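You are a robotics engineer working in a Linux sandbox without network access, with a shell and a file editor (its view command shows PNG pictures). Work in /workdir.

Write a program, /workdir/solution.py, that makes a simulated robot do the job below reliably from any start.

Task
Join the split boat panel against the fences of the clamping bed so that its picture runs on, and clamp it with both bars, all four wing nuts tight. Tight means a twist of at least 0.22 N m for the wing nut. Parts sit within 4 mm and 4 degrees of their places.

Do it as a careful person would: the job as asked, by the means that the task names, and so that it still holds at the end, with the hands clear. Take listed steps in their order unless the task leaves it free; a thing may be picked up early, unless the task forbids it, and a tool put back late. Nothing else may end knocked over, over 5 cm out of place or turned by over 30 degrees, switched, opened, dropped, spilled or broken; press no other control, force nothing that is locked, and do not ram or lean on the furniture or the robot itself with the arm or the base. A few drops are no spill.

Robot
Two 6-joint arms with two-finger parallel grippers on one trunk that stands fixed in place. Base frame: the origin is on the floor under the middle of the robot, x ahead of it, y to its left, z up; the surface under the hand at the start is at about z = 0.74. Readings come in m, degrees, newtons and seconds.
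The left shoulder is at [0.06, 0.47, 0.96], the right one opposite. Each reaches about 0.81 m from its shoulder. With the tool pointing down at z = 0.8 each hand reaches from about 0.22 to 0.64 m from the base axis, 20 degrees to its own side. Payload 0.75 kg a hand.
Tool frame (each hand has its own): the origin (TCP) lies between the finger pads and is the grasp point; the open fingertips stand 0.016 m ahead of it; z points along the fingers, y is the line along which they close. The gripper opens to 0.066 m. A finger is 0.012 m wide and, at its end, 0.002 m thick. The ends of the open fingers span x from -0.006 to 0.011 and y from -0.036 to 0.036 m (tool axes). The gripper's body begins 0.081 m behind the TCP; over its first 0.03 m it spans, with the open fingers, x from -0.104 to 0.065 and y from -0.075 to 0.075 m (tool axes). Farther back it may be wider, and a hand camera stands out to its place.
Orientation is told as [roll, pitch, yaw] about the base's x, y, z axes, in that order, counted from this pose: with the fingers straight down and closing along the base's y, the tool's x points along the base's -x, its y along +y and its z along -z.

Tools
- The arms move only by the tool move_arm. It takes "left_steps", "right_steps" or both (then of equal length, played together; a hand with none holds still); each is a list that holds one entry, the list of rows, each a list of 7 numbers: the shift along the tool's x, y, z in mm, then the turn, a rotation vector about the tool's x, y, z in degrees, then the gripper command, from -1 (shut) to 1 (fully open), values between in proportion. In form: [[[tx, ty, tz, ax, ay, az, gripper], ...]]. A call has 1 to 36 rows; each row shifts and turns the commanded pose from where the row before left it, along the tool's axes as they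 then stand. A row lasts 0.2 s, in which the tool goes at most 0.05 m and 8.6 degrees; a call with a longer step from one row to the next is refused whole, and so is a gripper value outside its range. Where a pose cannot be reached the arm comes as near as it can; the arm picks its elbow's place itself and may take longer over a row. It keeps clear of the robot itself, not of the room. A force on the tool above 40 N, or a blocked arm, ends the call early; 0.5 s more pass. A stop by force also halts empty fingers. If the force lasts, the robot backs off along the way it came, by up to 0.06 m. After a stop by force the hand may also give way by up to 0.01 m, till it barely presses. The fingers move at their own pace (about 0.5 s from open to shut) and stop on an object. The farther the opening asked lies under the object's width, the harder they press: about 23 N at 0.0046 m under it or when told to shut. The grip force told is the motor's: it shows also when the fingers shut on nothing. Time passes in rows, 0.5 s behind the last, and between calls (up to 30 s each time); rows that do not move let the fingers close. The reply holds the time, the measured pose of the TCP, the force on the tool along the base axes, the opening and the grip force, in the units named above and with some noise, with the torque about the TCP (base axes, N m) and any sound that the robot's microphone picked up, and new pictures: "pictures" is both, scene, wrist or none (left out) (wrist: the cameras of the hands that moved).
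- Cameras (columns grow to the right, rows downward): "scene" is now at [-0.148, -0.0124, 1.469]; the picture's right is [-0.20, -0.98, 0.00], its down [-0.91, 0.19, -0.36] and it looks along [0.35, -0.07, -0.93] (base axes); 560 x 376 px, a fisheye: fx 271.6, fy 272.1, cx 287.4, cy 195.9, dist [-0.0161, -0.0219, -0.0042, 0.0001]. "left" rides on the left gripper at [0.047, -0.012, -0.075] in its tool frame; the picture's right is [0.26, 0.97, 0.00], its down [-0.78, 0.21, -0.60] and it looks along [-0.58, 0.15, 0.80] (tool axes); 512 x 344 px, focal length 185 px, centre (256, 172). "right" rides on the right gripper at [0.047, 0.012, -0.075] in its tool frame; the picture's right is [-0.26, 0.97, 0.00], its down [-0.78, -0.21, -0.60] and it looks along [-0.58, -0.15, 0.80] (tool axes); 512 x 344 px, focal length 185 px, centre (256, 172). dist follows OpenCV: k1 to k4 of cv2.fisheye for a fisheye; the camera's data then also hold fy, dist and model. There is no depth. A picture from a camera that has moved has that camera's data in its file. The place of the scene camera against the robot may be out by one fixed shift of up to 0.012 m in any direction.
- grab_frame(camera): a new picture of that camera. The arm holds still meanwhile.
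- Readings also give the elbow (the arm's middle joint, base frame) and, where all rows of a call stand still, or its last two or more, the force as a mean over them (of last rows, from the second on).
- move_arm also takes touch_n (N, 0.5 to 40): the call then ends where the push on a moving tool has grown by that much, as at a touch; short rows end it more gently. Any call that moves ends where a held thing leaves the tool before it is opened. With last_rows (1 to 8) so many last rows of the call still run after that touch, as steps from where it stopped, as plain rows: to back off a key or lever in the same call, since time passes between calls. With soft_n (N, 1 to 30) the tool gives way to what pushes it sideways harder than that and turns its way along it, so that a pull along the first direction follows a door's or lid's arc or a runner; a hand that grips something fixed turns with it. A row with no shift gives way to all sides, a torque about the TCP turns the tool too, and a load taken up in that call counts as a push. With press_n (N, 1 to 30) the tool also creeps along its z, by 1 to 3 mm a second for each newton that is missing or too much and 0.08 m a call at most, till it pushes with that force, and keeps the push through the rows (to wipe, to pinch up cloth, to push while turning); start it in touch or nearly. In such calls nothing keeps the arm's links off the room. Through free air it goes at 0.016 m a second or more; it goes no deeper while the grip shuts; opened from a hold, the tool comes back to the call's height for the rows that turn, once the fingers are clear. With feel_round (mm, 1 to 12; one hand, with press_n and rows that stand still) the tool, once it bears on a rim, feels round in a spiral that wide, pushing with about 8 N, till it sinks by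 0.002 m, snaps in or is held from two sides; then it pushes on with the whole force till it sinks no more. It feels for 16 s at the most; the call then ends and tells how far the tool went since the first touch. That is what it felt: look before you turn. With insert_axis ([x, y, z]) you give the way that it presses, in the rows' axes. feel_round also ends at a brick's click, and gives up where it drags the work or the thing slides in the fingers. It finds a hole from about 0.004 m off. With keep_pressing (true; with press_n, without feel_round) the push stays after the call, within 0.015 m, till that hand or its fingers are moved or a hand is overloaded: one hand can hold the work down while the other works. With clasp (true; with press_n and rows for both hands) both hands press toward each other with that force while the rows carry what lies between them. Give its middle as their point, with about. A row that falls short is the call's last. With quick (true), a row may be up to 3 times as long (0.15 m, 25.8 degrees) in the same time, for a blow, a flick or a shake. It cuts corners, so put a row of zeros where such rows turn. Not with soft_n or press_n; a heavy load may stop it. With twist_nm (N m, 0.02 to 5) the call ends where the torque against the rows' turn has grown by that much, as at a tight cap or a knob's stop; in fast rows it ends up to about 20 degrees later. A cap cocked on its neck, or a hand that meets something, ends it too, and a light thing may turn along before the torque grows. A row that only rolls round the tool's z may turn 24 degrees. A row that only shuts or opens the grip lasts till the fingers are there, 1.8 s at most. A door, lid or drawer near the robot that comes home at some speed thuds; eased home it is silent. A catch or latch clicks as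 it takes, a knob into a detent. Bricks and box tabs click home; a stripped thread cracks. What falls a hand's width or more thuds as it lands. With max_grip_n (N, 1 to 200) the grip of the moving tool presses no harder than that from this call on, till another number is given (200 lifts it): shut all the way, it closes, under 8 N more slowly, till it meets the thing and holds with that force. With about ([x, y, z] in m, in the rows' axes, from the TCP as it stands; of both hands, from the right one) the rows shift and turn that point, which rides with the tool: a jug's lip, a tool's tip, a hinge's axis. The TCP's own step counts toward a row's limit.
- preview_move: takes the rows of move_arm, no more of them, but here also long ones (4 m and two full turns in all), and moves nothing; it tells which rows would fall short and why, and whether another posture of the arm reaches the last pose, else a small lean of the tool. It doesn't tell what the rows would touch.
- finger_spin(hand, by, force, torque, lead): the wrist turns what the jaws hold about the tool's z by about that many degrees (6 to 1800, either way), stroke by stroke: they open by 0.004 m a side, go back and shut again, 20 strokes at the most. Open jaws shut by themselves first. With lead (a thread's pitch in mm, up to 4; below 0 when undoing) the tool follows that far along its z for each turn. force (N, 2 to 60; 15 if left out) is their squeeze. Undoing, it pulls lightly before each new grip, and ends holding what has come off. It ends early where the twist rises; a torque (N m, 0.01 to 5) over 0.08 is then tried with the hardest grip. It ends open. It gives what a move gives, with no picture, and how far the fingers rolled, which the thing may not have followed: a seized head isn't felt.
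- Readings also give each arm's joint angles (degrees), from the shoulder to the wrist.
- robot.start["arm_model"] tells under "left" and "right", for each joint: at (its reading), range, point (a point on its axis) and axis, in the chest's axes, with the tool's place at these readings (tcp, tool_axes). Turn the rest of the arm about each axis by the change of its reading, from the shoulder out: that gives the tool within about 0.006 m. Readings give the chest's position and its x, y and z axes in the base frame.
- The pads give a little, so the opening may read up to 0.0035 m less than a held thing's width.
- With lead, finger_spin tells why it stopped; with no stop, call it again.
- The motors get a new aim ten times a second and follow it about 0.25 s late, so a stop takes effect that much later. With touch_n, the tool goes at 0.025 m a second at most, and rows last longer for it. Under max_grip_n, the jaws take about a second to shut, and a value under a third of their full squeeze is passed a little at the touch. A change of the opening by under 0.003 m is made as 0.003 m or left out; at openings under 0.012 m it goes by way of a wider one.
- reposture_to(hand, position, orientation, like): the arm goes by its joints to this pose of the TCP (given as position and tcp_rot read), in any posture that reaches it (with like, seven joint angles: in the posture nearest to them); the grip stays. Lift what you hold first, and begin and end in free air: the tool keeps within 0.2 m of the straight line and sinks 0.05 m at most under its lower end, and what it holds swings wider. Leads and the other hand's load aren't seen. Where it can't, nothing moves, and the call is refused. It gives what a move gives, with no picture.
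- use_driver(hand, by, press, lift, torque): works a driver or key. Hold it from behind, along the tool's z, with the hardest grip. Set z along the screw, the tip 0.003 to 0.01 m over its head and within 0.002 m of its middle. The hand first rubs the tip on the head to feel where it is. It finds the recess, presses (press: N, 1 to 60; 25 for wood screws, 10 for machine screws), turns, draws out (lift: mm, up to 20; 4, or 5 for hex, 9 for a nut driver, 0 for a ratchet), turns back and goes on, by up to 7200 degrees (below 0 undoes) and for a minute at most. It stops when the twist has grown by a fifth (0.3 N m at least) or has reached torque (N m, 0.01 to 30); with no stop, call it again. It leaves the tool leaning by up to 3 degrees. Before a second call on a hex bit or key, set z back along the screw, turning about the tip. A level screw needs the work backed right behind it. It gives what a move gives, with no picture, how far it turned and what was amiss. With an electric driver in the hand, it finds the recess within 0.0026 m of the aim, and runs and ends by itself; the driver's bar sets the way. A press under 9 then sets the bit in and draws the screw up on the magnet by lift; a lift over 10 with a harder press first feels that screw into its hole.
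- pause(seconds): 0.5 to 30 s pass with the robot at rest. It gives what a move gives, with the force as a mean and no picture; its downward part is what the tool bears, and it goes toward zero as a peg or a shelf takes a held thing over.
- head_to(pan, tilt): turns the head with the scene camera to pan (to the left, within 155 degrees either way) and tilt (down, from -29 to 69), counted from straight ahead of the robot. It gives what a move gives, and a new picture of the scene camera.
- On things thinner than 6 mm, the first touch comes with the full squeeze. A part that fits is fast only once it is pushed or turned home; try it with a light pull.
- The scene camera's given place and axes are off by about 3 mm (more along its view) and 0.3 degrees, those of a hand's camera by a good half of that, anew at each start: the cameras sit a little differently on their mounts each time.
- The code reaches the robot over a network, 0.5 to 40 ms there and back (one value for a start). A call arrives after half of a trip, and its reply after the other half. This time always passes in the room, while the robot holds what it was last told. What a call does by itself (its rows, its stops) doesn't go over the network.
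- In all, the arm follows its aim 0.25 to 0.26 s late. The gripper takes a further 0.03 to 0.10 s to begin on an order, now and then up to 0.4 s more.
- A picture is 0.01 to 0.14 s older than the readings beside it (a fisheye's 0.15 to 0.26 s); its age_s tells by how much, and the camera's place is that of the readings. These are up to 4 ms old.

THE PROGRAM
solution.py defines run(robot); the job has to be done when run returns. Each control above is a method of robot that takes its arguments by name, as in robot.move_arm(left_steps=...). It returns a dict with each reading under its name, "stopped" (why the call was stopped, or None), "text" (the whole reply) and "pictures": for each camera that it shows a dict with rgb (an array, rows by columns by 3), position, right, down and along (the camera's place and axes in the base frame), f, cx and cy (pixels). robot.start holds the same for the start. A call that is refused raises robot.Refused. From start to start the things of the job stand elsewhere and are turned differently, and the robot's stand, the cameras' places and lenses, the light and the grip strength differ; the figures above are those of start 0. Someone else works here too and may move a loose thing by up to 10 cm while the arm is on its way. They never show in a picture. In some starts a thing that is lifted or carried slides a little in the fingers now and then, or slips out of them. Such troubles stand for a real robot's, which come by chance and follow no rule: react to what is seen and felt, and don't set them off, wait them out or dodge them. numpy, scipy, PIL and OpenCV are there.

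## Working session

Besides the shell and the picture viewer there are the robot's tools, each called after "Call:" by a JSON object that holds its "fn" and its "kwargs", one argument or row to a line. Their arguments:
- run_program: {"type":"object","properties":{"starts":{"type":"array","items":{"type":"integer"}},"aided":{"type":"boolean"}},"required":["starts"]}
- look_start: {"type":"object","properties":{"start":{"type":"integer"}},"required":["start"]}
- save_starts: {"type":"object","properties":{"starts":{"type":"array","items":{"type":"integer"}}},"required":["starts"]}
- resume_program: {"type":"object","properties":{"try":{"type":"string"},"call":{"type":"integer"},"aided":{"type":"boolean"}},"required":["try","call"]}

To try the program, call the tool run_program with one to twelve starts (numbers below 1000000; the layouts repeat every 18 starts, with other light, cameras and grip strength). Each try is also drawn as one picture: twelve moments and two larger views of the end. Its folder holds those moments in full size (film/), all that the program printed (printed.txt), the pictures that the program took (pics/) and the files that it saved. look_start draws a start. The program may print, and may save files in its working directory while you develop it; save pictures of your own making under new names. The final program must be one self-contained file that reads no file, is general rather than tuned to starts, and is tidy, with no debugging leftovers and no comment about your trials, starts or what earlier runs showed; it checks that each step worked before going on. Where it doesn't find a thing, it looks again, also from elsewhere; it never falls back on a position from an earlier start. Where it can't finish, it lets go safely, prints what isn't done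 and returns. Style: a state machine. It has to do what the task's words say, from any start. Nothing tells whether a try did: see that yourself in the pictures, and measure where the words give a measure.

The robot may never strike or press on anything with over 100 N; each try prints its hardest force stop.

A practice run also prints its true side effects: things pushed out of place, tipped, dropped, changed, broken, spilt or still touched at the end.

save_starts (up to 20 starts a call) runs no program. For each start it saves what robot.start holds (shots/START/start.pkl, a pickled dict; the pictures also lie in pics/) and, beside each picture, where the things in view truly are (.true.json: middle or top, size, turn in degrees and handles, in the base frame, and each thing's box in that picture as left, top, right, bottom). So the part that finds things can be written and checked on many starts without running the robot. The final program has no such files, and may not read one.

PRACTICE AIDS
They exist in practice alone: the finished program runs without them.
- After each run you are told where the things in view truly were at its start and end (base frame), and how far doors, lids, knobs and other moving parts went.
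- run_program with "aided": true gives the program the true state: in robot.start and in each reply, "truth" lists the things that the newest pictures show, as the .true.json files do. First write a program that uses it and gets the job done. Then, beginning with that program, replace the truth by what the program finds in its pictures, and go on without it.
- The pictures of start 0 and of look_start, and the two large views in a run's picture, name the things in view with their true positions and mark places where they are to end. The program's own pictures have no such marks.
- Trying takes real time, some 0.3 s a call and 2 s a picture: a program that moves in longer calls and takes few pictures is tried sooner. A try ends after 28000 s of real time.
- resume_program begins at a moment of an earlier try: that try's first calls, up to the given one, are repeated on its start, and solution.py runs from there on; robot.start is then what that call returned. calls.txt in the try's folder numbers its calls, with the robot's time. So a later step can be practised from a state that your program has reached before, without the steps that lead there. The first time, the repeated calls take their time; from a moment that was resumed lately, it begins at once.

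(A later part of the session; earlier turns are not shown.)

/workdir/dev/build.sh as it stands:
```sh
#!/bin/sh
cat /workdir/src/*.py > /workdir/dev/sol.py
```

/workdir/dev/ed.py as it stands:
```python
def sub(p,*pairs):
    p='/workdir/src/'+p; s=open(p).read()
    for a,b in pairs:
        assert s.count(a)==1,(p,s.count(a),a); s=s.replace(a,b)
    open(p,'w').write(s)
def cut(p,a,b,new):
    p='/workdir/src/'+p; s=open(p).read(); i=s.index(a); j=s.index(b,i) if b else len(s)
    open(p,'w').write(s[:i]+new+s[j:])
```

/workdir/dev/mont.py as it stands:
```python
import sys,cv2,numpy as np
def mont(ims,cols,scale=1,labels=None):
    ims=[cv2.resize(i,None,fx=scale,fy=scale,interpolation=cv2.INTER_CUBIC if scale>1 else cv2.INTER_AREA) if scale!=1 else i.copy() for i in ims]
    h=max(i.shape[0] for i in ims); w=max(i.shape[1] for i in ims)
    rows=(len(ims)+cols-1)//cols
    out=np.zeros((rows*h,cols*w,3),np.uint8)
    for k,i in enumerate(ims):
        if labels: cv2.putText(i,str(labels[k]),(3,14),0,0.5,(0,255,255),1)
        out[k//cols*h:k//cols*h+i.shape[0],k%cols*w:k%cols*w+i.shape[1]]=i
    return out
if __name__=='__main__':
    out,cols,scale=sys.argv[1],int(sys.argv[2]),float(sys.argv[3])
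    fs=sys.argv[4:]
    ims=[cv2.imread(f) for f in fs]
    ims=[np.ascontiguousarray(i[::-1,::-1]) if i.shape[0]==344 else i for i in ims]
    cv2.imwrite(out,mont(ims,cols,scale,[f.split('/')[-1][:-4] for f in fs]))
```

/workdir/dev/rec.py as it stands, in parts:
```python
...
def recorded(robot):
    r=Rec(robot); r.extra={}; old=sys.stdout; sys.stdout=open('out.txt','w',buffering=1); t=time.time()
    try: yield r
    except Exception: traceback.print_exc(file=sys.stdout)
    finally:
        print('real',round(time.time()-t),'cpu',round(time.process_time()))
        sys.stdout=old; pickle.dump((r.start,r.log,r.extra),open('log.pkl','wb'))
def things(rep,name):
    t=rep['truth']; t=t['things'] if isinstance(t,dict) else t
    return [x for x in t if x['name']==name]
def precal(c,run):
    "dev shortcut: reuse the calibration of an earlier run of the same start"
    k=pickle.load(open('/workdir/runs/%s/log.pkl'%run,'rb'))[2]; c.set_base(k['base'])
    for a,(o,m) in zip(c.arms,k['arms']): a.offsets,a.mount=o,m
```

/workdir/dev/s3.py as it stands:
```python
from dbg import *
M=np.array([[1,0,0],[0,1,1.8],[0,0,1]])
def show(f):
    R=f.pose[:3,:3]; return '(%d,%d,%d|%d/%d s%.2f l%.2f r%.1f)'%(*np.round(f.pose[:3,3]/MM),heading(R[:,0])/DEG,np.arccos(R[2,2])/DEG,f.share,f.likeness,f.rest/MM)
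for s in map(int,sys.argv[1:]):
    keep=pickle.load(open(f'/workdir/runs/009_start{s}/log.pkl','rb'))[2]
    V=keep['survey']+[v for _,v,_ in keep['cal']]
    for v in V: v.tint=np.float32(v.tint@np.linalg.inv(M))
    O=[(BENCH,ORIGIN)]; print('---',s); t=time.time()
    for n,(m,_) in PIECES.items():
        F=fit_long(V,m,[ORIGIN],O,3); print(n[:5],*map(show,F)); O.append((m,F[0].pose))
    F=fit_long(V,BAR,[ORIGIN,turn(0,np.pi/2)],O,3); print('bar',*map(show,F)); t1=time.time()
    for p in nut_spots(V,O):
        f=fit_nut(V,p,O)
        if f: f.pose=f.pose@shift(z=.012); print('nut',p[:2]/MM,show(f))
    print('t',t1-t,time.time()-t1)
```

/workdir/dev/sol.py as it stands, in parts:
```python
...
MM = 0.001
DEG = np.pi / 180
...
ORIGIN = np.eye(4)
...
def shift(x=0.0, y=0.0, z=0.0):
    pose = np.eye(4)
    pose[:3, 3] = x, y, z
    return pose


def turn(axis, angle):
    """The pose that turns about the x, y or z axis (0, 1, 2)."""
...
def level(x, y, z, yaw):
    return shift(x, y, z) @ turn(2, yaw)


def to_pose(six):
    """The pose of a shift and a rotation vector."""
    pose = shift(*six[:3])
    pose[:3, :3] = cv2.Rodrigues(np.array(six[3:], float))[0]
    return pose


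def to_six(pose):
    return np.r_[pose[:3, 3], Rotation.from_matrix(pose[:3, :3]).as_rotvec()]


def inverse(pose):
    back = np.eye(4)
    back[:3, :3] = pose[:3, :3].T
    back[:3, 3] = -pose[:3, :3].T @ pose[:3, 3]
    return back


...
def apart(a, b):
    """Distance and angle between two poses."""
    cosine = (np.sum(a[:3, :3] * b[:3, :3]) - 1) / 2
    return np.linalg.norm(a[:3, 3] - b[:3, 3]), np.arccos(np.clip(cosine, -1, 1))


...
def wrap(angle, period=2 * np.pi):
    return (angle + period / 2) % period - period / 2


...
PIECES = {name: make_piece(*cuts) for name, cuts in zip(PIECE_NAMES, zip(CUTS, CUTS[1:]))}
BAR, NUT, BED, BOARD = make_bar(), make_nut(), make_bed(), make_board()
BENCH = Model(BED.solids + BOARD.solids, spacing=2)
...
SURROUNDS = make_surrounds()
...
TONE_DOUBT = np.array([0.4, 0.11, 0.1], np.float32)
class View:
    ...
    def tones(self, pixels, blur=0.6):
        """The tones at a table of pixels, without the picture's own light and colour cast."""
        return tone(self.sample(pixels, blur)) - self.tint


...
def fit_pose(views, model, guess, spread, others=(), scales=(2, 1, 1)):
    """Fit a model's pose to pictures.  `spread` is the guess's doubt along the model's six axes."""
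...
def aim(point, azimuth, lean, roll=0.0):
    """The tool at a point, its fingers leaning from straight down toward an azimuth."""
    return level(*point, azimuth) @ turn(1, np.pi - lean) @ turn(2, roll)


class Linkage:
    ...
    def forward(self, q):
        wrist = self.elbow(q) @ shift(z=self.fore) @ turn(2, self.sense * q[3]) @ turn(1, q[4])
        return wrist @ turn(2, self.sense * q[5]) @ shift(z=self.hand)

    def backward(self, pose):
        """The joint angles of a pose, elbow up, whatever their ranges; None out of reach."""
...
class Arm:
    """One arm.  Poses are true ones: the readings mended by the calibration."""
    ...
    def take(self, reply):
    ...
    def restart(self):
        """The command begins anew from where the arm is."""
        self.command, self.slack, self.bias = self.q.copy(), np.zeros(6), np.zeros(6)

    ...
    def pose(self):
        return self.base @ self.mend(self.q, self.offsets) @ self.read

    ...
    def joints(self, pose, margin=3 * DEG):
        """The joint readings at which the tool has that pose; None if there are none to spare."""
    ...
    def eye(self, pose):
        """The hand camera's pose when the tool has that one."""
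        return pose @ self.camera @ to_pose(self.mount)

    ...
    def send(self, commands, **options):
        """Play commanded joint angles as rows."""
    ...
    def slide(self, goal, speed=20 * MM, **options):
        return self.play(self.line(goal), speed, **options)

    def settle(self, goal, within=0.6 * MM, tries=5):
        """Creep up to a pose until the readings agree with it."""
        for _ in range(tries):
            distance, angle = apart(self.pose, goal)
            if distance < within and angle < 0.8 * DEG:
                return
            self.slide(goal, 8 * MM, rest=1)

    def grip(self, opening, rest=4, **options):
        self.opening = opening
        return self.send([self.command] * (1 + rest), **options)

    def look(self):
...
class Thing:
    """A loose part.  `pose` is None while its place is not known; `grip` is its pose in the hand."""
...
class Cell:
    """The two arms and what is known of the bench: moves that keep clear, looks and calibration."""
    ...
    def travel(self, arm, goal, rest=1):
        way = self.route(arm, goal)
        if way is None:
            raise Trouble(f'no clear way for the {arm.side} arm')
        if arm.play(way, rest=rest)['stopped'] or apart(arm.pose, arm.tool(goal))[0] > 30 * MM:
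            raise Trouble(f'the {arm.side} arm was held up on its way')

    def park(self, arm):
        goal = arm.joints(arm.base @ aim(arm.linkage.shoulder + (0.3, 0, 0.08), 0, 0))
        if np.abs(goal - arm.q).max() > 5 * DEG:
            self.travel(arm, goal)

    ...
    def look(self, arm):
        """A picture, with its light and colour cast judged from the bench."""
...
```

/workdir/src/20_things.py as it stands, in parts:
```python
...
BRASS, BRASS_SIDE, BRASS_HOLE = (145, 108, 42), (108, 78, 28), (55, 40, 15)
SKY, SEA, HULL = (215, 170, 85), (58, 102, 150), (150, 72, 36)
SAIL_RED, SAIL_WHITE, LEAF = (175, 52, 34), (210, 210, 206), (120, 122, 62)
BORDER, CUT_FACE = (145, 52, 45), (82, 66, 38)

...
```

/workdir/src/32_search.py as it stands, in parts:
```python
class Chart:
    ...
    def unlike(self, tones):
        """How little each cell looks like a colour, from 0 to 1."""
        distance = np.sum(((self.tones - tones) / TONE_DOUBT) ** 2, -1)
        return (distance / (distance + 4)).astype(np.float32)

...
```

```bash
cd /workdir/dev; python3 - <<'E'
from ed import *
sub('20_things.py',("SKY, SEA, HULL = (215, 170, 85), (58, 102, 150), (150, 72, 36)","SKY, SEA, HULL = (192, 147, 77), (86, 122, 156), (158, 90, 63)"),
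("(175, 52, 34), (210, 210, 206), (120, 122, 62)","(187, 71, 50), (195, 190, 178), (120, 122, 62)"),
("BORDER, CUT_FACE = (145, 52, 45)","BORDER, CUT_FACE = (154, 74, 59)"))
sub('32_search.py',("        distance = np.sum(((self.tones - tones) / TONE_DOUBT) ** 2, -1)\n","        doubt = TONE_DOUBT + np.hypot(*tones[1:]) * np.array([0, 0.12, 0.15])\n        distance = np.sum(((self.tones - tones) / doubt) ** 2, -1)\n"))
E
sh build.sh; sed -i 's/; O.append((m,F\[0\].pose))/; O+=[(m,f.pose) for f in F[:1]]/' s3.py; python3 s3.py 6 14 2 8 15 9; grep -A15 -E '^--- (6|14|8|15|9) ' ../layouts.txt | grep -v -E 'shirt|leaflet|work boa' | cut -c1-60
```

```text
--- 6
sun p (4,-285,9|0/0 s0.58 l0.24 r-1.9) (6,295,9|-3/0 s0.31 l0.10 r-2.3)
red s (-27,216,10|-8/0 s0.71 l0.28 r0.1)
white (3,-205,9|0/0 s0.74 l0.31 r-1.3)
sprig (4,296,9|0/1 s0.73 l0.24 r-1.7)
bar (-194,202,11|103/3 s0.46 l0.09 r0.6) (-196,203,1|103/95 s0.29 l0.12 r-7.6)
nut [-55. 410.] (-58,411,-1|-13/90 s0.55 l0.78 r0.8)
nut [ 40. 425.] (45,425,-4|-69/117 s0.66 l0.35 r-1.4)
nut [  12.5 -392.5] (7,-392,18|-128/79 s0.27 l0.38 r4.2)
nut [  20. -450.] (16,-450,18|-149/125 s0.01 l0.14 r10.9)
nut [-155.  -442.5] (-164,-454,5|-133/75 s0.03 l0.14 r2.8)
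nut [  65.  -447.5] (67,-457,14|-77/108 s0.00 l0.13 r4.7)
nut [-110.  -447.5] (-101,-450,5|-102/114 s0.05 l0.14 r4.2)
nut [ -87.5 -402.5] (-93,-412,17|-130/124 s0.13 l0.27 r0.9)
nut [ 110.  -432.5] (129,-453,-14|56/87 s0.19 l0.19 r-11.6)
nut [ 157.5 -432.5] (162,-453,2|-78/98 s0.07 l0.14 r-1.5)
nut [ -42.5 -435. ] (-39,-456,-12|152/106 s0.03 l0.18 r-8.1)
nut [-50. 210.] (-42,231,4|-81/83 s0.50 l0.01 r-10.0)
nut [-195.  -517.5] (-204,-517,1|-34/17 s0.00 l0.13 r-0.9)
nut [ -67.5 -442.5] (-79,-453,4|-96/57 s0.04 l0.14 r1.6)
nut [ 210. -430.] (216,-450,7|-111/148 s0.03 l0.13 r0.5)
nut [-222.5 -430. ] (-222,-454,3|148/142 s0.02 l0.13 r-3.3)
nut [ 262.5 -430. ] (269,-452,15|-28/71 s0.00 l0.14 r8.0)
nut [ -85.  -512.5] (-79,-506,7|-84/108 s0.00 l0.12 r1.9)
nut [  -7.5 -427.5] (-6,-457,-22|-150/89 s0.04 l0.18 r-19.1)
nut [  90.  -537.5] (97,-534,4|14/143 s0.00 l0.12 r1.1)
nut [  80. -500.] (88,-497,4|11/143 s0.01 l0.12 r0.7)
nut [-327.5 -445. ] (-314,-465,-5|151/88 s0.04 l0.16 r-2.1)
--- 6 [0.3225, 0.147, 1.0652] [0.2698, -0.1083, 1.0824] [-11
   clamping bar   [0.333, 0.159, 0.76] 104.0 13 [0.74, 0.78]
   clamping bar   [0.368, -0.205, 0.762] -90.0 0 [0.752, 0.7
   clamping bed   [0.523, -0.045, 0.786] -90.0 0 [0.752, 0.8
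   red sail piece [0.497, 0.172, 0.762] -99.0 0 [0.752, 0.77
   sprig piece    [0.528, 0.252, 0.762] -90.0 0 [0.752, 0.77
   sun piece      [0.528, -0.334, 0.762] -90.0 0 [0.752, 0.7
   white sail pie [0.528, -0.25, 0.762] -90.0 0 [0.752, 0.77
   wing nut       [0.43, -0.452, 0.75] -157.0 86 [0.733, 0.7
   wing nut       [0.468, 0.364, 0.75] -12.0 89 [0.733, 0.76
   wing nut       [0.531, -0.44, 0.761] -123.0 90 [0.752, 0.
   wing nut       [0.571, 0.379, 0.748] 111.0 118 [0.734, 0.
--- 7 [0.3477, 0.2333, 1.0446] [0.3425, -0.0885, 1.0165] [-8
--
--- 8 [0.3315, 0.1251, 0.9989] [0.3275, -0.134, 1.0055] [3.0
   clamping bar   [0.346, -0.248, 0.762] 95.0 0 [0.752, 0.77
   clamping bar   [0.354, 0.09, 0.762] -80.0 0 [0.752, 0.772
   clamping bed   [0.523, -0.045, 0.786] -90.0 0 [0.752, 0.8
   red sail piece [0.528, 0.166, 0.762] -90.0 0 [0.752, 0.77
   sprig piece    [0.528, 0.252, 0.762] -90.0 0 [0.752, 0.77
   sun piece      [0.632, -0.458, 0.758] 97.0 22 [0.74, 0.77
   white sail pie [0.528, -0.25, 0.762] -90.0 0 [0.752, 0.77
   wing nut       [0.406, -0.361, 0.761] 30.0 90 [0.752, 0.7
   wing nut       [0.604, 0.317, 0.761] 150.0 90 [0.752, 0.7
--- 9 [0.3333, 0.7124, 1.0666] [0.3638, -0.2063, 1.0068] [-1
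   clamping bar   [0.458, 0.042, 0.762] 78.0 0 [0.752, 0.772
   clamping bar   [0.468, -0.255, 0.762] -90.0 0 [0.752, 0.7
   clamping bed   [0.623, -0.095, 0.786] -90.0 0 [0.752, 0.8
   folded work t- [0.613, 0.796, 0.769] -89.0 0 [0.76, 0.779
   folded work t- [0.63, 0.801, 0.749] -91.0 0 [0.736, 0.762
   red sail piece [0.628, 0.116, 0.762] -90.0 0 [0.752, 0.77
   sprig piece    [0.688, 0.23, 0.762] -84.0 0 [0.752, 0.772
   sun piece      [0.628, -0.384, 0.762] -90.0 0 [0.752, 0.7
   white sail pie [0.628, -0.3, 0.762] -90.0 0 [0.752, 0.772
   wing nut       [0.619, -0.452, 0.761] 36.0 90 [0.752, 0.7
--- 10 [0.3203, 0.1513, 1.026] [0.3283, -0.134, 1.0553] [5.8
   clamping bar   [0.331, 0.156, 0.759] -97.0 18 [0.74, 0.77
   clamping bar   [0.368, -0.205, 0.762] -90.0 0 [0.752, 0.7
--
--- 14 [0.3853, 0.1612, 0.9671] [0.3957, -0.1329, 0.9667] [-
   clamping bar   [0.314, 0.175, 0.753] 90.0 90 [0.74, 0.766
   clamping bar   [0.339, -0.253, 0.761] 76.0 15 [0.74, 0.78
   clamping bed   [0.523, -0.045, 0.786] -90.0 0 [0.752, 0.8
   red sail piece [0.537, 0.146, 0.762] -91.0 0 [0.752, 0.77
   sprig piece    [0.535, 0.222, 0.762] 93.0 0 [0.752, 0.772
   sun piece      [0.528, -0.333, 0.762] -90.0 0 [0.752, 0.7
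   white sail pie [0.528, -0.25, 0.762] -90.0 0 [0.752, 0.77
   wing nut       [0.415, 0.347, 0.761] -48.0 90 [0.752, 0.7
   wing nut       [0.463, -0.41, 0.764] -90.0 0 [0.752, 0.77
   wing nut       [0.514, -0.437, 0.761] 21.0 90 [0.752, 0.7
   wing nut       [0.531, 0.338, 0.761] 101.0 90 [0.752, 0.7
--- 15 [0.2854, 0.0531, 1.0579] [0.4356, -0.3335, 1.0535] [1
   clamping bar   [0.318, -0.305, 0.762] -90.0 0 [0.752, 0.7
   clamping bar   [0.319, 0.087, 0.762] 91.0 0 [0.752, 0.772
   clamping bed   [0.473, -0.145, 0.786] -90.0 0 [0.752, 0.8
   red sail piece [0.478, 0.066, 0.762] -90.0 0 [0.752, 0.77
   sprig piece    [0.576, 0.172, 0.762] -108.0 0 [0.752, 0.7
   sun piece      [0.585, -0.505, 0.762] 4.0 0 [0.752, 0.772
   white sail pie [0.421, -0.395, 0.762] 23.0 0 [0.752, 0.77
   wing nut       [0.401, 0.218, 0.761] -31.0 90 [0.752, 0.7
   wing nut       [0.412, -0.535, 0.761] -179.0 90 [0.752, 0
   wing nut       [0.532, -0.367, 0.761] 41.0 90 [0.752, 0.7
--- 16 [0.3295, 0.1313, 1.0158] [0.3091, -0.1739, 1.0974] [-/workdir/dev/s3.py:4: RuntimeWarning: invalid value encountered in arccos
  R=f.pose[:3,:3]; return '(%d,%d,%d|%d/%d s%.2f l%.2f r%.1f)'%(*np.round(f.pose[:3,3]/MM),heading(R[:,0])/DEG,np.arccos(R[2,2])/DEG,f.share,f.likeness,f.rest/MM)
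Traceback (most recent call last):
  File "/workdir/dev/s3.py", line 15, in <module>
    if f: f.pose=f.pose@shift(z=.012); print('nut',p[:2]/MM,show(f))
                                                            ~~~~^^^
  File "/workdir/dev/s3.py", line 4, in show
    R=f.pose[:3,:3]; return '(%d,%d,%d|%d/%d s%.2f l%.2f r%.1f)'%(*np.round(f.pose[:3,3]/MM),heading(R[:,0])/DEG,np.arccos(R[2,2])/DEG,f.share,f.likeness,f.rest/MM)
                            ~~~~~~~~~~~~~~~~~~~~~~~~~~~~~~~~~~~~^~~~~~~~~~~~~~~~~~~~~~~~~~~~~~~~~~~~~~~~~~~~~~~~~~~~~~~~~~~~~~~~~~~~~~~~~~~~~~~~~~~~~~~~~~~~~~~~~~~~
ValueError: cannot convert float NaN to integer
```

```bash
cd /workdir; cat >> dev/rec.py <<'E'
import copyreg, io
class _P(pickle.Pickler):
    def persistent_id(s,o):
        import sol
        if isinstance(o,Rec): return 'robot'
        for k,m in models().items():
            if o is m: return k
def models():
    import sol
    return dict(NUT=sol.NUT,BAR=sol.BAR,BENCH=sol.BENCH,SURROUNDS=sol.SURROUNDS,**{n:m for n,(m,_) in sol.PIECES.items()})
class _U(pickle.Unpickler):
    def persistent_load(s,k): return s.robot if k=='robot' else models()[k]
def save(o,robot,name):
    with open(name+'.ck','wb') as f: _P(f).dump(o)
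    print('CHECKPOINT',name,'call',robot.n)
def load(robot,path):
    with open(path,'rb') as f: u=_U(f); u.robot=robot; return u.load()
E
python3 - <<'E'
import pickle
st=pickle.load(open('/workdir/shots/2/start.pkl','rb')); print(st['arm_model']['right']['range'], st.keys())
E
cat runs/011_start2/calls.txt | head -20; cat runs/011_start2/out.txt | head -20; python3 - <<'E'
import sys; sys.path.insert(0,'/workdir/dev')
from dbg import *
st,log,ex=pickle.load(open('/workdir/runs/011_start2/log.pkl','rb'))
for t,n,k,r in log:
    if n=='grab_frame': print(r['truth']); break
E
```

```text
[[-175.0, 175.0], [-104.0, 70.0], [0.0, 0.0], [2.0, 178.0], [-175.0, 175.0], [-105.0, 126.0], [-175.0, 175.0]] dict_keys(['stopped', 'text', 'time_s', 'left_position', 'left_tcp_rot', 'left_contact_force', 'left_moment', 'left_width', 'left_finger_force', 'left_joint angles', 'left_elbow', 'right_position', 'right_tcp_rot', 'right_contact_force', 'right_moment', 'right_width', 'right_finger_force', 'right_joint angles', 'right_elbow', 'chest position', 'chest axes', 'head pan, tilt', 'pictures', 'arm_model'])
1 2.0 s move_arm
2 3.6 s move_arm
3 6.3 s move_arm
4 7.3 s move_arm
5 9.2 s move_arm
6 10.1 s move_arm
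7 12.2 s move_arm
8 14.2 s move_arm
9 20.6 s move_arm
10 22.3 s move_arm
11 22.3 s grab_frame
12 27.1 s move_arm
13 27.1 s grab_frame
14 27.1 s grab_frame
15 28.0 s move_arm
16 28.9 s move_arm
17 29.9 s move_arm
18 29.9 s grab_frame
19 31.0 s move_arm
20 32.1 s move_arm
at nut [  -2.86 -249.14  -46.72] roll 24 F [-2.  -1.3 -7.2] M [ 0.16 -0.27 -0.04] w 0.0579 None None
time_s: 12.2
left_position: [0.3593, 0.4732, 1.0381]
left_tcp_rot: [-0.1, 0.5, 0.0]
left_contact_force: [10.1, -1.3, 1.3]
left_mean force: [10.61, -0.51, 1.83]
left_moment: [0.06, -0.35, 0.0]
left_width: 0.066
left_finger_force: 0.0
left_joint angles: [-0.7, -10.8, 0.0, 106.1, 0.1, 85.3, -0.8]
left_elbow: [0.063, 0.4699, 1.266]
right_position: [0.4162, -0.3084, 0.7748]
right_tcp_rot: [0.9, -0.2, -1.3]
right_contact_force: [-0.6, -0.7, -7.1]
right_mean force: [-0.47, -0.61, -6.17]
right_moment: [0.16, -0.21, -0.05]
right_width: 0.0
right_finger_force: 25.5
right_joint angles: [24.0, 27.2, 0.0, 111.3, 1.1, 40.9, 24.4]
right_elbow: [0.2341, -0.3929, 1.1989]
[{'name': 'sun piece', 'centre': [0.573, -0.347, 0.762], 'size': [0.048, 0.19, 0.02], 'yaw': -172.0, 'tilt': 0, 'foot_top_z': [0.752, 0.772]}, {'name': 'red sail piece', 'centre': [0.478, 0.266, 0.762], 'size': [0.055, 0.19, 0.02], 'yaw': -90.0, 'tilt': 0, 'foot_top_z': [0.752, 0.772]}, {'name': 'white sail piece', 'centre': [0.478, -0.15, 0.762], 'size': [0.05, 0.19, 0.02], 'yaw': -90.0, 'tilt': 0, 'foot_top_z': [0.752, 0.772]}, {'name': 'sprig piece', 'centre': [0.478, 0.352, 0.762], 'size': [0.047, 0.19, 0.02], 'yaw': -90.0, 'tilt': 0, 'foot_top_z': [0.752, 0.772]}, {'name': 'clamping bar', 'centre': [0.301, 0.331, 0.762], 'size': [0.266, 0.026, 0.02], 'yaw': 98.0, 'tilt': 0, 'foot_top_z': [0.752, 0.772]}, {'name': 'clamping bar', 'centre': [0.318, -0.105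, 0.762], 'size': [0.266, 0.026, 0.02], 'yaw': -90.0, 'tilt': 0, 'foot_top_z': [0.752, 0.772]}, {'name': 'wing nut', 'centre': [0.473, -0.318, 0.761], 'size': [0.042, 0.018, 0.024], 'yaw': 123.0, 'tilt': 90, 'foot_top_z': [0.752, 0.77]}, {'name': 'wing nut', 'centre': [0.397, 0.462, 0.752], 'size': [0.042, 0.018, 0.024], 'yaw': 1.0, 'tilt': 73, 'foot_top_z': [0.74, 0.764]}, {'name': 'wing nut', 'centre': [0.456, -0.237, 0.764], 'size': [0.042, 0.018, 0.024], 'yaw': -84.0, 'tilt': 0, 'foot_top_z': [0.752, 0.776]}, {'name': 'clamping bed', 'centre': [0.473, 0.055, 0.786], 'size': [0.27, 0.22, 0.069], 'yaw': -90.0, 'tilt': 0, 'foot_top_z': [0.752, 0.821]}, {'name': 'clamp work board', 'centre': [0.443, 0.055, 0.749], 'size': [0.8, 0.301, 0.019], 'yaw': -90.0, 'tilt': 0, 'foot_top_z': [0.74, 0.759]}, {'name': 'blue work t-shirt', 'centre': [0.482, 0.603, 0.784], 'corners': [[0.397, 0.703, 0.742], [0.419, 0.527, 0.801], [0.572, 0.531, 0.743], [0.546, 0.75, 0.747]], 'top_z': 0.884, 'own_corners': [[0.576, 0.611, 0.744], [0.471, 0.584, 0.742], [0.562, 0.731, 0.752], [0.551, 0.543, 0.741]], 'lies_open': 0.12, 'neck': [0.372, 0.634, 0.744]}, {'name': 'clamp leaflet', 'centre': [0.737, 0.006, 0.873], 'size': [0.42, 0.193, 0.265], 'yaw': -90.0, 'tilt': 0, 'foot_top_z': [0.74, 1.005]}]
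```

```bash
cd /workdir; cat > solution.py <<'E'
import sys; sys.path.insert(0,'/workdir/dev')
from dbg import *
from rec import *
def run(robot):
  with recorded(robot) as robot:
    c=Cell(robot); keep=robot.extra; L,R=c.arms; precal(c,'009_start2'); keep['v']=[]
    nut=Thing('nut',NUT,level(-.0604,-.3645,0,np.pi/2)); c.things=[nut]
    def say(tag,r=None):
        p=R.pose; n=p@nut.grip if nut.grip is not None else p
        print(tag,'nut',(n[:3,3]-[-.055,-.115,.069])/MM,'roll',round(R.q[5]/DEG),'F',R.force,'M',R.moment,'w',R.width,r and r['stopped'],r and r['text'].split('left_position')[0][:300].replace('\n',' '))
    def shot(tag):
        r=robot.grab_frame(camera='right'); print('   ',tag,'TRUTH',[(x['centre'],x['yaw'],x['tilt']) for x in things(r,'wing nut') if abs(x['centre'][1]+.06)<.1])
    c.park(L); R.grip(.058)
    for k in range(4):
        G=nut.pose@aim([0,0,.022],np.pi/2,0)@shift(x=-.003)
        G=min((G,G@shift(x=.003)@turn(2,np.pi)@shift(x=-.003)),key=lambda T:abs(R.joints(T)[5]) if R.joints(T) is not None else 9)
        c.travel(R,R.joints(shift(z=.04)@G)); R.settle(shift(z=.04)@G,1*MM)
        t=[x for x in things(robot.grab_frame(camera='right'),'wing nut') if x['tilt']<5][0]
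        g=level(t['centre'][0]-.473,t['centre'][1]-.055,0,t['yaw']*DEG); d=apart(g,nut.pose)[0]
        f=fit_pose([c.look(R)],NUT,g,[.002]*2+[.0005,.01,.01,.05],[(BENCH,ORIGIN)],(2,1,1)); print('nut',t,f.share,f.count,to_six(inverse(g)@f.pose)*1e3)
        nut.pose=f.pose
        if d<.005 and k: break
    R.slide(G,8*MM,rest=1); R.settle(G,1*MM); say('at')
    r=R.grip(0,6); nut.grip=inverse(R.pose)@nut.pose; nut.grip[1,3]=0; R.load=nut; say('gripped')
    R.slide(shift(z=.1)@G,rest=2)
    S=level(-.055,-.115,.069,0)
    H=max([S@turn(2,a*DEG)@shift(z=.006)@inverse(nut.grip) for a in range(0,360,10)],key=lambda T:-abs(R.joints(T)[5]+140*DEG) if R.joints(T) is not None else -9)
    c.travel(R,R.joints(shift(z=.03)@H)); R.slide(H,8*MM,rest=2)
    v=c.look(R); f=fit_pose([v],NUT,R.pose@nut.grip,[.002]*3+[.05]*3,[(BENCH,ORIGIN)],(2,1,1)); print('in hand',f.share,f.count,to_six(inverse(R.pose@nut.grip)@f.pose)*1e3); keep['v'].append((v,f.pose))
    R.settle(H,.5*MM,8); say('settled'); shot('hover')
    save((c,nut,H),robot,'hover')
    for k in range(5):
        r=R.slide(shift(z=-.002*(k+1))@H,4*MM,rest=2,touching=True); say('down',r)
    shot('pressed')
    for k in range(6):
        q=R.command.copy(); q[5]+=R.linkage.sense*45*DEG*(1 if False else 1)
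        r=R.send([R.command,q,q]); say('turn',r); shot('')
    R.grip(.058); shot('open'); R.slide(shift(z=.03)@R.pose); shot('away')
    for v,_ in keep['v']: v.blurred={}
E
```

```text
(no output)
```

Call:
{"fn": "run_program", "kwargs": {
  "starts": [2],
  "aided": true
}}

```text
start 2: the program ran to its end; ended at 46 s after 46 calls; force stops 0; side effects: none; picture: runs/012_start2/film.png
truly, at the start (base frame, m): sun piece middle [0.573, -0.347, 0.762], turned -172.0 degrees; red sail piece middle [0.478, 0.266, 0.762], turned -90.0 degrees; white sail piece middle [0.478, -0.15, 0.762], turned -90.0 degrees; sprig piece middle [0.478, 0.352, 0.762], turned -90.0 degrees; clamping bar middle [0.301, 0.331, 0.762], turned 98.0 degrees; clamping bar middle [0.318, -0.105, 0.762], turned -90.0 degrees; wing nut middle [0.473, -0.318, 0.761], turned 123.0 degrees; wing nut middle [0.397, 0.462, 0.752], turned 1.0 degrees; wing nut middle [0.413, -0.31, 0.764], turned -90.0 degrees; clamping bed middle [0.473, 0.055, 0.786], turned -90.0 degrees; clamp work board middle [0.443, 0.055, 0.749], turned -90.0 degrees; blue work t-shirt middle [0.482, 0.603, 0.784], its own corners (two of the hem, then the upper outer ends) [[0.576, 0.611, 0.744], [0.471, 0.584, 0.742], [0.562, 0.731, 0.752], [0.551, 0.543, 0.741]], the middle of its top edge [0.372, 0.634, 0.744], 12% lying open; clamp leaflet middle [0.737, 0.006, 0.873], turned -90.0 degrees
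truly, at the end (base frame, m): sun piece middle [0.573, -0.347, 0.762], turned -172.0 degrees; red sail piece middle [0.478, 0.266, 0.762], turned -90.0 degrees; white sail piece middle [0.478, -0.15, 0.762], turned -90.0 degrees; sprig piece middle [0.478, 0.352, 0.762], turned -90.0 degrees; clamping bar middle [0.301, 0.331, 0.762], turned 98.0 degrees; clamping bar middle [0.318, -0.105, 0.762], turned -90.0 degrees; wing nut middle [0.473, -0.318, 0.761], turned 123.0 degrees; wing nut middle [0.397, 0.463, 0.752], turned 1.0 degrees; wing nut middle [0.418, -0.059, 0.831], turned -170.0 degrees; clamping bed middle [0.473, 0.056, 0.786], turned -90.0 degrees; clamp work board middle [0.443, 0.055, 0.749], turned -90.0 degrees; blue work t-shirt middle [0.482, 0.603, 0.784], its own corners (two of the hem, then the upper outer ends) [[0.576, 0.611, 0.744], [0.471, 0.584, 0.742], [0.562, 0.731, 0.752], [0.551, 0.543, 0.741]], the middle of its top edge [0.372, 0.634, 0.744], 12% lying open; clamp leaflet middle [0.737, 0.006, 0.873], turned -90.0 degrees
```

```bash
cd /workdir; cat runs/012_start2/out.txt
```

```text
nut {'name': 'wing nut', 'centre': [0.316, -0.3, 0.764], 'size': [0.042, 0.018, 0.024], 'yaw': -86.0, 'tilt': 0, 'foot_top_z': [0.752, 0.776]} 0.0 0.0 [0. 0. 0. 0. 0. 0.]
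nut {'name': 'wing nut', 'centre': [0.316, -0.3, 0.764], 'size': [0.042, 0.018, 0.024], 'yaw': -86.0, 'tilt': 0, 'foot_top_z': [0.752, 0.776]} 0.635398256231097 66.08141864803409 [-0.46  0.69  0.09 -0.78 -0.44 -7.81]
at nut [ -99.07 -238.86  -46.86] roll 29 F [2.2 1.  3.8] M [-0.2   0.22  0.07] w 0.0579 None None
gripped nut [-101.38 -239.1   -68.91] roll 29 F [-1.  -1.6  5.4] M [ 0.02 -0.01  0.01] w 0.0408 None None
in hand 0.7028535565989033 67.47394143349472 [-0.35 -0.16  0.45 15.04  2.24 -4.59]
settled nut [0.61 0.4  7.42] roll -142 F [-11.3 -12.6   0.3] M [ 0.12 -0.24  0.07] w 0.0408 None None
    hover TRUTH [([0.42, -0.06, 0.841], 101.0, 1)]
CHECKPOINT hover call 24
down nut [0.76 0.3  5.72] roll -142 F [0.2 0.2 3. ] M [-0.28  0.14  0.02] w 0.0408 None time_s: 31.4 
down nut [0.87 0.65 4.42] roll -142 F [-0.2  1.2  2.6] M [-0.17  0.08  0.04] w 0.0408 None time_s: 32.5 
down nut [0.63 1.89 3.34] roll -142 F [1.2 2.6 2.8] M [0.01 0.13 0.  ] w 0.0408 None time_s: 33.8 
down nut [0.88 1.07 1.73] roll -142 F [2.7 3.1 3.7] M [-0.26  0.11  0.07] w 0.0408 None time_s: 35.1 
down nut [1.32 0.46 0.02] roll -142 F [-2.2 -1.8  2.8] M [-0.3   0.13  0.05] w 0.0408 None time_s: 36.5 
    pressed TRUTH [([0.42, -0.059, 0.833], 101.0, 1)]
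turn nut [ 1.07 -0.86 -0.29] roll -97 F [-6.2 -5.8  3.2] M [ 0.12 -0.01 -0.01] w 0.0408 None time_s: 37.7 
     TRUTH [([0.42, -0.062, 0.833], 56.0, 1)]
turn nut [-0.1  -1.3  -0.19] roll -52 F [-3.8 -3.2  2.8] M [ 0.19 -0.07  0.03] w 0.0408 None time_s: 38.8 
     TRUTH [([0.417, -0.063, 0.833], 11.0, 1)]
turn nut [-1.43 -0.64 -0.19] roll -7 F [-2.1 -1.7  3.6] M [ 0.02  0.06 -0.01] w 0.0408 None time_s: 40.0 
     TRUTH [([0.415, -0.062, 0.833], -34.0, 1)]
turn nut [-0.69  0.34 -0.19] roll 38 F [-0.9 -1.5  7.7] M [ 0.25 -0.22 -0.01] w 0.0408 None time_s: 41.1 
     TRUTH [([0.415, -0.06, 0.833], -79.0, 1)]
turn nut [ 0.9   0.12 -0.69] roll 82 F [2.9 2.8 5.5] M [ 0.08 -0.3   0.09] w 0.0408 None time_s: 42.2 
     TRUTH [([0.417, -0.059, 0.832], -125.0, 3)]
turn nut [ 0.52  0.19 -1.47] roll 127 F [-0.5 -1.1  5.5] M [ 0.19 -0.44  0.04] w 0.0408 None time_s: 43.4 
     TRUTH [([0.418, -0.059, 0.831], -170.0, 0)]
    open TRUTH [([0.418, -0.059, 0.831], -170.0, 0)]
    away TRUTH [([0.418, -0.059, 0.831], -170.0, 0)]
real 105 cpu 2
```

```bash
cd /workdir/dev; cat > a1.py <<'E'
from dbg import *
from rec import *
st,log,ex=pickle.load(open('/workdir/runs/012_start2/log.pkl','rb'))
for i,(t,n,k,r) in enumerate(log):
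    if n=='move_arm' and i>20: print(i,np.array(r['right_position'])*1e3,r['right_tcp_rot'],r['right_joint angles'],r['right_contact_force'],r['right_moment'],[l for l in r['text'].split('\n') if 'sound' in l or 'heard' in l])
class R_: pass
c,nut,H=load(R_(),'/workdir/runs/012_start2/hover.ck'); print(nut.grip*[1,1,1,1000]); R=c.arms[1]; print(R.offsets/DEG,R.mount*1e3)
E
python3 a1.py
```

```text
21 [416.1 -59.2 848.6] [-1.3, 0.0, -169.5] [48.7, 44.5, 0.0, 61.7, 1.1, 72.9, -142.2] [12.4, 15.0, -2.6] [-0.25, 0.17, 0.0] []
22 [415.1 -59.8 849.8] [-1.1, -0.4, -169.7] [48.7, 44.5, 0.0, 61.5, 1.1, 73.5, -142.0] [-11.3, -12.6, 0.3] [0.12, -0.24, 0.07] []
24 [415.3 -59.9 848.1] [-1.1, -0.5, -169.7] [48.7, 44.7, 0.0, 61.5, 1.2, 73.4, -142.0] [0.2, 0.2, 3.0] [-0.28, 0.14, 0.02] []
25 [415.4 -59.6 846.8] [-1.2, -0.4, -169.7] [48.7, 44.7, 0.0, 61.6, 1.2, 73.1, -142.0] [-0.2, 1.2, 2.6] [-0.17, 0.08, 0.04] []
26 [415.1 -58.4 845.7] [-1.2, -0.2, -169.4] [48.8, 44.8, 0.0, 61.7, 1.1, 72.8, -142.2] [1.2, 2.6, 2.8] [0.01, 0.13, 0.0] []
27 [415.4 -59.2 844.1] [-1.2, -0.3, -169.5] [48.7, 44.9, 0.0, 61.9, 1.1, 72.6, -142.2] [2.7, 3.1, 3.7] [-0.26, 0.11, 0.07] []
28 [415.9 -59.8 842.4] [-1.2, -0.4, -169.7] [48.6, 45.1, 0.0, 61.8, 1.2, 72.6, -142.1] [-2.2, -1.8, 2.8] [-0.3, 0.13, 0.05] []
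30 [416.  -59.6 842.1] [-0.6, -1.2, 145.3] [48.6, 45.1, 0.0, 61.8, 1.2, 72.6, -97.0] [-6.2, -5.8, 3.2] [0.12, -0.01, -0.01] []
32 [416.1 -59.2 842.2] [0.3, -1.3, 100.5] [48.7, 45.1, 0.0, 61.8, 1.2, 72.5, -52.3] [-3.8, -3.2, 2.8] [0.19, -0.07, 0.03] []
34 [416.3 -58.9 842.2] [1.1, -0.8, 55.3] [48.7, 45.2, 0.0, 61.8, 1.2, 72.4, -7.0] [-2.1, -1.7, 3.6] [0.02, 0.06, -0.01] []
36 [417.8 -59.3 842.2] [1.4, -0.1, 10.3] [48.6, 45.2, 0.0, 61.8, 1.1, 72.2, 37.8] [-0.9, -1.5, 7.7] [0.25, -0.22, -0.01] []
38 [419.1 -61.  841.7] [0.9, 0.9, -34.4] [48.4, 45.2, 0.0, 61.9, 1.1, 72.2, 82.4] [2.9, 2.8, 5.5] [0.08, -0.3, 0.09] []
40 [417.5 -61.7 840.9] [-0.3, 1.1, -79.3] [48.4, 45.2, 0.0, 62.0, 1.1, 72.4, 127.3] [-0.5, -1.1, 5.5] [0.19, -0.44, 0.04] []
42 [417.8 -61.  841. ] [-0.2, 1.2, -79.4] [48.4, 45.2, 0.0, 62.0, 1.2, 72.2, 127.4] [6.1, 7.6, 1.1] [-0.25, 0.14, -0.01] []
44 [418.1 -62.8 871.2] [-0.3, 1.2, -79.4] [48.2, 43.0, 0.0, 60.1, 1.2, 76.4, 127.3] [-0.6, -1.8, -6.0] [0.15, -0.27, -0.03] []
[[   0.01   -1.     -0.      2.07]
 [  -1.     -0.01    0.      0.  ]
 [  -0.      0.     -1.     21.55]
 [   0.      0.      0.   1000.  ]]
[ 0.34 -0.46  0.42 -1.39  0.05  0.59] [-0.81  1.65  0.22  1.36 -0.54 -0.28]
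```

```bash
cd /workdir; cat > solution.py <<'E'
import sys; sys.path.insert(0,'/workdir/dev')
from dbg import *
from rec import *
def run(robot):
  with recorded(robot) as robot:
    c,nut,H=load(robot,'/workdir/runs/012_start2/hover.ck'); L,R=c.arms
    nut.grip[0,3]=.0034
    def say(tag,r=None):
        p=R.pose; n=p@nut.grip
        print(tag,'nut',(n[:3,3]-[-.055,-.115,.069])/MM,'roll',round(R.q[5]/DEG),'F',R.force,'Mz',R.moment[2],'w',R.width,r and r['stopped'],r and [l for l in r['text'].split('\n') if not l.startswith(('left_','right_','chest','head p','time_s'))])
    def shot(tag):
        r=robot.grab_frame(camera='right'); print('   ',tag,'TRUTH',[(x['centre'],x['yaw'],x['tilt']) for x in things(r,'wing nut') if abs(x['centre'][1]+.06)<.1])
    N=H@nut.grip; N[:3,3]=[-.055+.0006,-.115+.0004,.069]
    def at(dx,dy,dz,yaw=0): return shift(dx*MM,dy*MM,dz*MM)@N@turn(2,yaw*DEG)@inverse(nut.grip)
    for dx,dy in ((0,0),(1.5,0),(-1.5,0),(0,2.5)):
        R.settle(at(dx,dy,4),.5*MM,6); say(f'== over {dx} {dy}')
        r=R.send([R.command]*16,press_n=5); R.restart(); say('pressed',r); shot('')
        R.slide(at(dx,dy,8),rest=2); say('up')
    R.settle(at(2,2,3),.5*MM,6); say('== over 2 2')
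    r=R.send([R.command]*5,press_n=8,feel_round=4); R.restart(); say('felt',r); shot('')
    R.slide(shift(z=.01)@R.pose,rest=2); say('up'); shot('')
E
```

```text
(no output)
```

Call:
{"fn": "resume_program", "kwargs": {
  "try": "012_start2",
  "call": 24,
  "aided": true
}}

```text
start 2: the program ran to its end; ended at 82 s after 46 calls; force stops 0; side effects: none; picture: runs/013_start2/film.png
truly, at the start (base frame, m): sun piece middle [0.573, -0.347, 0.762], turned -172.0 degrees; red sail piece middle [0.478, 0.266, 0.762], turned -90.0 degrees; white sail piece middle [0.478, -0.15, 0.762], turned -90.0 degrees; sprig piece middle [0.478, 0.352, 0.762], turned -90.0 degrees; clamping bar middle [0.301, 0.331, 0.762], turned 98.0 degrees; clamping bar middle [0.318, -0.105, 0.762], turned -90.0 degrees; wing nut middle [0.473, -0.318, 0.761], turned 123.0 degrees; wing nut middle [0.397, 0.462, 0.752], turned 1.0 degrees; wing nut middle [0.413, -0.31, 0.764], turned -90.0 degrees; clamping bed middle [0.473, 0.055, 0.786], turned -90.0 degrees; clamp work board middle [0.443, 0.055, 0.749], turned -90.0 degrees; blue work t-shirt middle [0.482, 0.603, 0.784], its own corners (two of the hem, then the upper outer ends) [[0.576, 0.611, 0.744], [0.471, 0.584, 0.742], [0.562, 0.731, 0.752], [0.551, 0.543, 0.741]], the middle of its top edge [0.372, 0.634, 0.744], 12% lying open; clamp leaflet middle [0.737, 0.006, 0.873], turned -90.0 degrees
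truly, at the end (base frame, m): sun piece middle [0.573, -0.347, 0.762], turned -172.0 degrees; red sail piece middle [0.478, 0.267, 0.762], turned -90.0 degrees; white sail piece middle [0.478, -0.15, 0.762], turned -90.0 degrees; sprig piece middle [0.478, 0.353, 0.762], turned -90.0 degrees; clamping bar middle [0.301, 0.331, 0.762], turned 98.0 degrees; clamping bar middle [0.318, -0.105, 0.762], turned -90.0 degrees; wing nut middle [0.473, -0.318, 0.761], turned 123.0 degrees; wing nut middle [0.397, 0.463, 0.752], turned 1.0 degrees; wing nut middle [0.394, -0.051, 0.78], turned -155.0 degrees; clamping bed middle [0.474, 0.056, 0.786], turned -90.0 degrees; clamp work board middle [0.444, 0.055, 0.749], turned -90.0 degrees; blue work t-shirt middle [0.482, 0.603, 0.784], its own corners (two of the hem, then the upper outer ends) [[0.576, 0.611, 0.744], [0.471, 0.584, 0.742], [0.562, 0.731, 0.752], [0.551, 0.543, 0.741]], the middle of its top edge [0.372, 0.634, 0.744], 12% lying open; clamp leaflet middle [0.737, 0.006, 0.873], turned -90.0 degrees
```

```bash
cd /workdir; cat runs/013*/out.txt
```

```text
== over 0 0 nut [0.49 0.86 4.23] roll -142 F [-10.  -11.6  -1. ] Mz 0.01 w 0.0408 None None
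pressed nut [ 2.92  3.06 -0.43] roll -142 F [ 0.5 -0.1  8.1] Mz 0.02 w 0.0408 None ["right joints allow a turn about the tool's z of: [310.0, -30.0]"]
     TRUTH [([0.42, -0.057, 0.833], 101.0, 1)]
up nut [-2.38 -0.89  1.02] roll -142 F [-0.8 -0.8 -3.7] Mz 0.03 w 0.0405 None None
== over 1.5 0 nut [ 2.03 -0.43  3.62] roll -142 F [11.3 10.9 -3.1] Mz 0.03 w 0.0405 None None
pressed nut [ 2.95  1.24 -0.53] roll -142 F [7.2 6.5 8.4] Mz -0.01 w 0.0402 None ["right joints allow a turn about the tool's z of: [310.0, -30.0]"]
     TRUTH [([0.42, -0.059, 0.832], 115.0, 5)]
up nut [0.59 1.01 2.29] roll -142 F [-10.7 -13.2  -1.1] Mz 0.0 w 0.0402 None None
== over -1.5 0 nut [-0.8   0.03  4.95] roll -142 F [-1.2 -1.4 -5.3] Mz -0.03 w 0.0402 None None
pressed nut [5.31 5.84 0.24] roll -142 F [1.8 0.8 8.1] Mz -0.04 w 0.0402 None ["right joints allow a turn about the tool's z of: [310.0, -30.0]"]
     TRUTH [([0.422, -0.055, 0.833], 115.0, 9)]
up nut [-3.37 -1.69  2.51] roll -142 F [-4.5 -5.1 -4.7] Mz -0.01 w 0.0402 None None
== over 0 2.5 nut [1.   4.08 4.04] roll -142 F [ 9.9 11.5 -2.4] Mz -0.04 w 0.0402 None None
pressed nut [ 5.76  8.41 -0.07] roll -142 F [5.  5.1 6. ] Mz 0.01 w 0.0402 None ["right joints allow a turn about the tool's z of: [310.0, -30.0]"]
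     TRUTH [([0.422, -0.052, 0.833], 116.0, 12)]
up nut [-1.73  0.91  1.93] roll -142 F [-0.3  0.  -3.2] Mz 0.07 w 0.0402 None None
== over 2 2 nut [3.59 2.   2.67] roll -142 F [ 5.7  5.8 -4.9] Mz -0.02 w 0.0402 None None
felt nut [ 9.57  6.38 -6.03] roll -142 F [-0.3 -1.9  0.2] Mz 0.02 w 0.0 stopped in row 4 (right hand): the held thing left the tool; the commanded pose is now the measured one ["right joints allow a turn about the tool's z of: [310.0, -30.0]", 'the right tool went since the first touch: [0.0008, -0.0014, -0.0047]', 'stopped in row 4 (right hand): the held thing left the tool; the commanded pose is now the measured one']
     TRUTH [([0.394, -0.051, 0.78], -155.0, 118)]
up nut [ 8.09  5.47 -0.67] roll -142 F [ 1.2 -0.1 -5.8] Mz 0.0 w 0.0 None None
     TRUTH [([0.394, -0.051, 0.78], -155.0, 118)]
real 126 cpu 1
```

```bash
cd /workdir/dev; cat > a2.py <<'E'
from dbg import *
from rec import *
class R_: pass
c,nut,H=load(R_(),'/workdir/runs/012_start2/hover.ck'); R=c.arms[1]; K=R.linkage
# replay the commanded pose of run 012 and regress joint torque on lead
st,log,ex=pickle.load(open('/workdir/runs/012_start2/log.pkl','rb'))
A=Arm(type('r',(),dict(start=st))(),'right'); cmd=A.read.copy(); rows=[]
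for i,(t,n,k,r) in enumerate(log):
    if n=='move_arm' and 'right_steps' in k:
        for row in k['right_steps'][0]: cmd=cmd@to_pose(np.r_[np.array(row[:3])*MM,np.array(row[3:6])*DEG])
        A.take(r); qc=K.backward(cmd); T=K.forward(A.q)
        J=np.array([np.r_[(K.forward(A.q+e*1e-5)[:3,3]-T[:3,3]),T[:3,:3]@to_six(inverse(T)@K.forward(A.q+e*1e-5))[3:]]/1e-5 for e in np.eye(6)])
        tau=-J@np.r_[A.force,A.moment]; lead=wrap(qc-A.q); rows.append(np.r_[lead,tau]); print(i,lead/DEG,tau)
rows=np.array(rows)[8:]
for j in range(6): print(j,np.polyfit(rows[:,j],rows[:,6+j],1))
E
python3 a2.py
```

```text
1 [ 0.04  0.1  -0.15  0.    0.05  0.04] [ 0.08 -0.69 -0.79 -0.03 -0.41  0.01]
2 [-0.07 -1.15  0.41 -1.08 -0.39  0.49] [-0.03  0.02  3.25 -0.11  1.83 -0.02]
3 [ 0.14 -1.05  0.28 -1.08 -0.31  0.71] [ 0.22 -0.35  3.1  -0.01  1.97 -0.03]
6 [ 0.18  0.95 -0.4  -0.76 -0.08  0.78] [-0.2  -0.42 -2.7   0.04 -1.56  0.07]
9 [ 0.06  1.    0.15 -0.81  0.11  0.73] [0.05 1.33 1.41 0.11 0.19 0.07]
10 [-0.01  0.92  0.12 -0.65  0.17  0.62] [ 0.23  1.38  0.11  0.08 -0.31  0.01]
11 [ 0.25 -0.44 -0.9  -0.93  0.6   0.79] [-0.09 -2.05 -1.85 -0.13  0.06 -0.07]
12 [ 0.21  0.46 -0.19 -0.27 -0.02  0.21] [-0.21 -1.23 -2.74 -0.09 -2.03 -0.06]
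13 [-0.22  0.53  0.38  0.15 -0.1  -0.03] [-0.61  2.97  2.33 -0.2   0.5  -0.  ]
15 [-0.16  0.57  0.1   0.    0.4   0.23] [ 0.05  1.59  1.57  0.07  0.8  -0.01]
16 [ 0.08  0.52 -0.16 -0.27 -0.24  0.49] [ 0.29 -1.57 -4.4   0.1  -3.15  0.  ]
17 [ 0.13  0.49 -0.05 -0.27  0.24  0.2 ] [-0.27  1.49  1.8  -0.19  0.73  0.03]
18 [ 0.07 -1.52 -0.72 -0.12  0.35  0.06] [ 0.32 -2.92 -1.51  0.06  0.19 -0.03]
19 [-0.17 -1.54 -0.84 -0.02 -0.03 -0.05] [ 0.35 -2.96 -1.48  0.14 -0.02 -0.01]
20 [-0.15 -1.54 -0.52 -0.03 -0.19  0.03] [-0.53 -2.99 -2.02 -0.1  -0.4  -0.04]
21 [-0.14 -1.45 -0.35  0.05  0.43  0.19] [-0.25  0.45  4.46 -0.09  3.58 -0.  ]
22 [-0.15  0.63 -0.69  0.04  0.36  0.07] [-0.23 -1.45 -4.44  0.1  -3.13  0.08]
24 [-0.1   0.64  0.07 -0.03 -0.07 -0.02] [-0.01  1.36  0.64  0.07 -0.24  0.01]
25 [ 0.13  0.74  0.03 -0.25  0.02  0.14] [-0.55  1.32  0.79 -0.13 -0.02  0.04]
26 [-0.02  0.77  0.16 -0.12  0.02  0.1 ] [-0.43  1.76  1.52 -0.27  0.47 -0.  ]
27 [-0.16  0.83  0.12 -0.21 -0.09  0.28] [-0.06  2.22  1.98  0.08  0.56  0.07]
28 [-0.07  0.83  0.19 -0.25 -0.23  0.21] [-0.31  0.88 -0.31  0.02 -0.87  0.04]
30 [-0.05  0.78  0.23 -0.33 -0.19  0.25] [-0.47  0.84 -1.41 -0.23 -1.59 -0.01]
32 [-0.09  0.79  0.22 -0.27 -0.09  0.41] [-0.45  1.13 -0.41 -0.21 -0.79  0.03]
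34 [-0.1   0.78  0.23 -0.25  0.01  0.19] [-0.25  1.62  0.25 -0.16 -0.55 -0.01]
36 [-0.01  0.85  0.1  -0.1   0.35  0.23] [ 0.18  4.33  2.07  0.03  0.02 -0.  ]
38 [ 0.2   0.78  0.14 -0.06  0.22  0.72] [0.09 3.73 3.01 0.23 1.08 0.1 ]
40 [ 0.14  0.81 -0.08 -0.11  0.06  0.79] [0.15 3.28 1.69 0.26 0.21 0.05]
42 [ 0.12  0.77  0.03 -0.13  0.15  0.68] [-0.21  1.47  2.84 -0.05  1.67 -0.01]
44 [ 0.   -1.28 -1.16 -0.19  0.48  0.29] [ 0.43 -3.12 -1.94  0.26 -0.06 -0.02]
0 [36.5  -0.11]
1 [104.88   0.3 ]
2 [164.62   0.66]
3 [13.9   0.02]
4 [143.74  -0.26]
5 [ 3.34 -0.  ]
```

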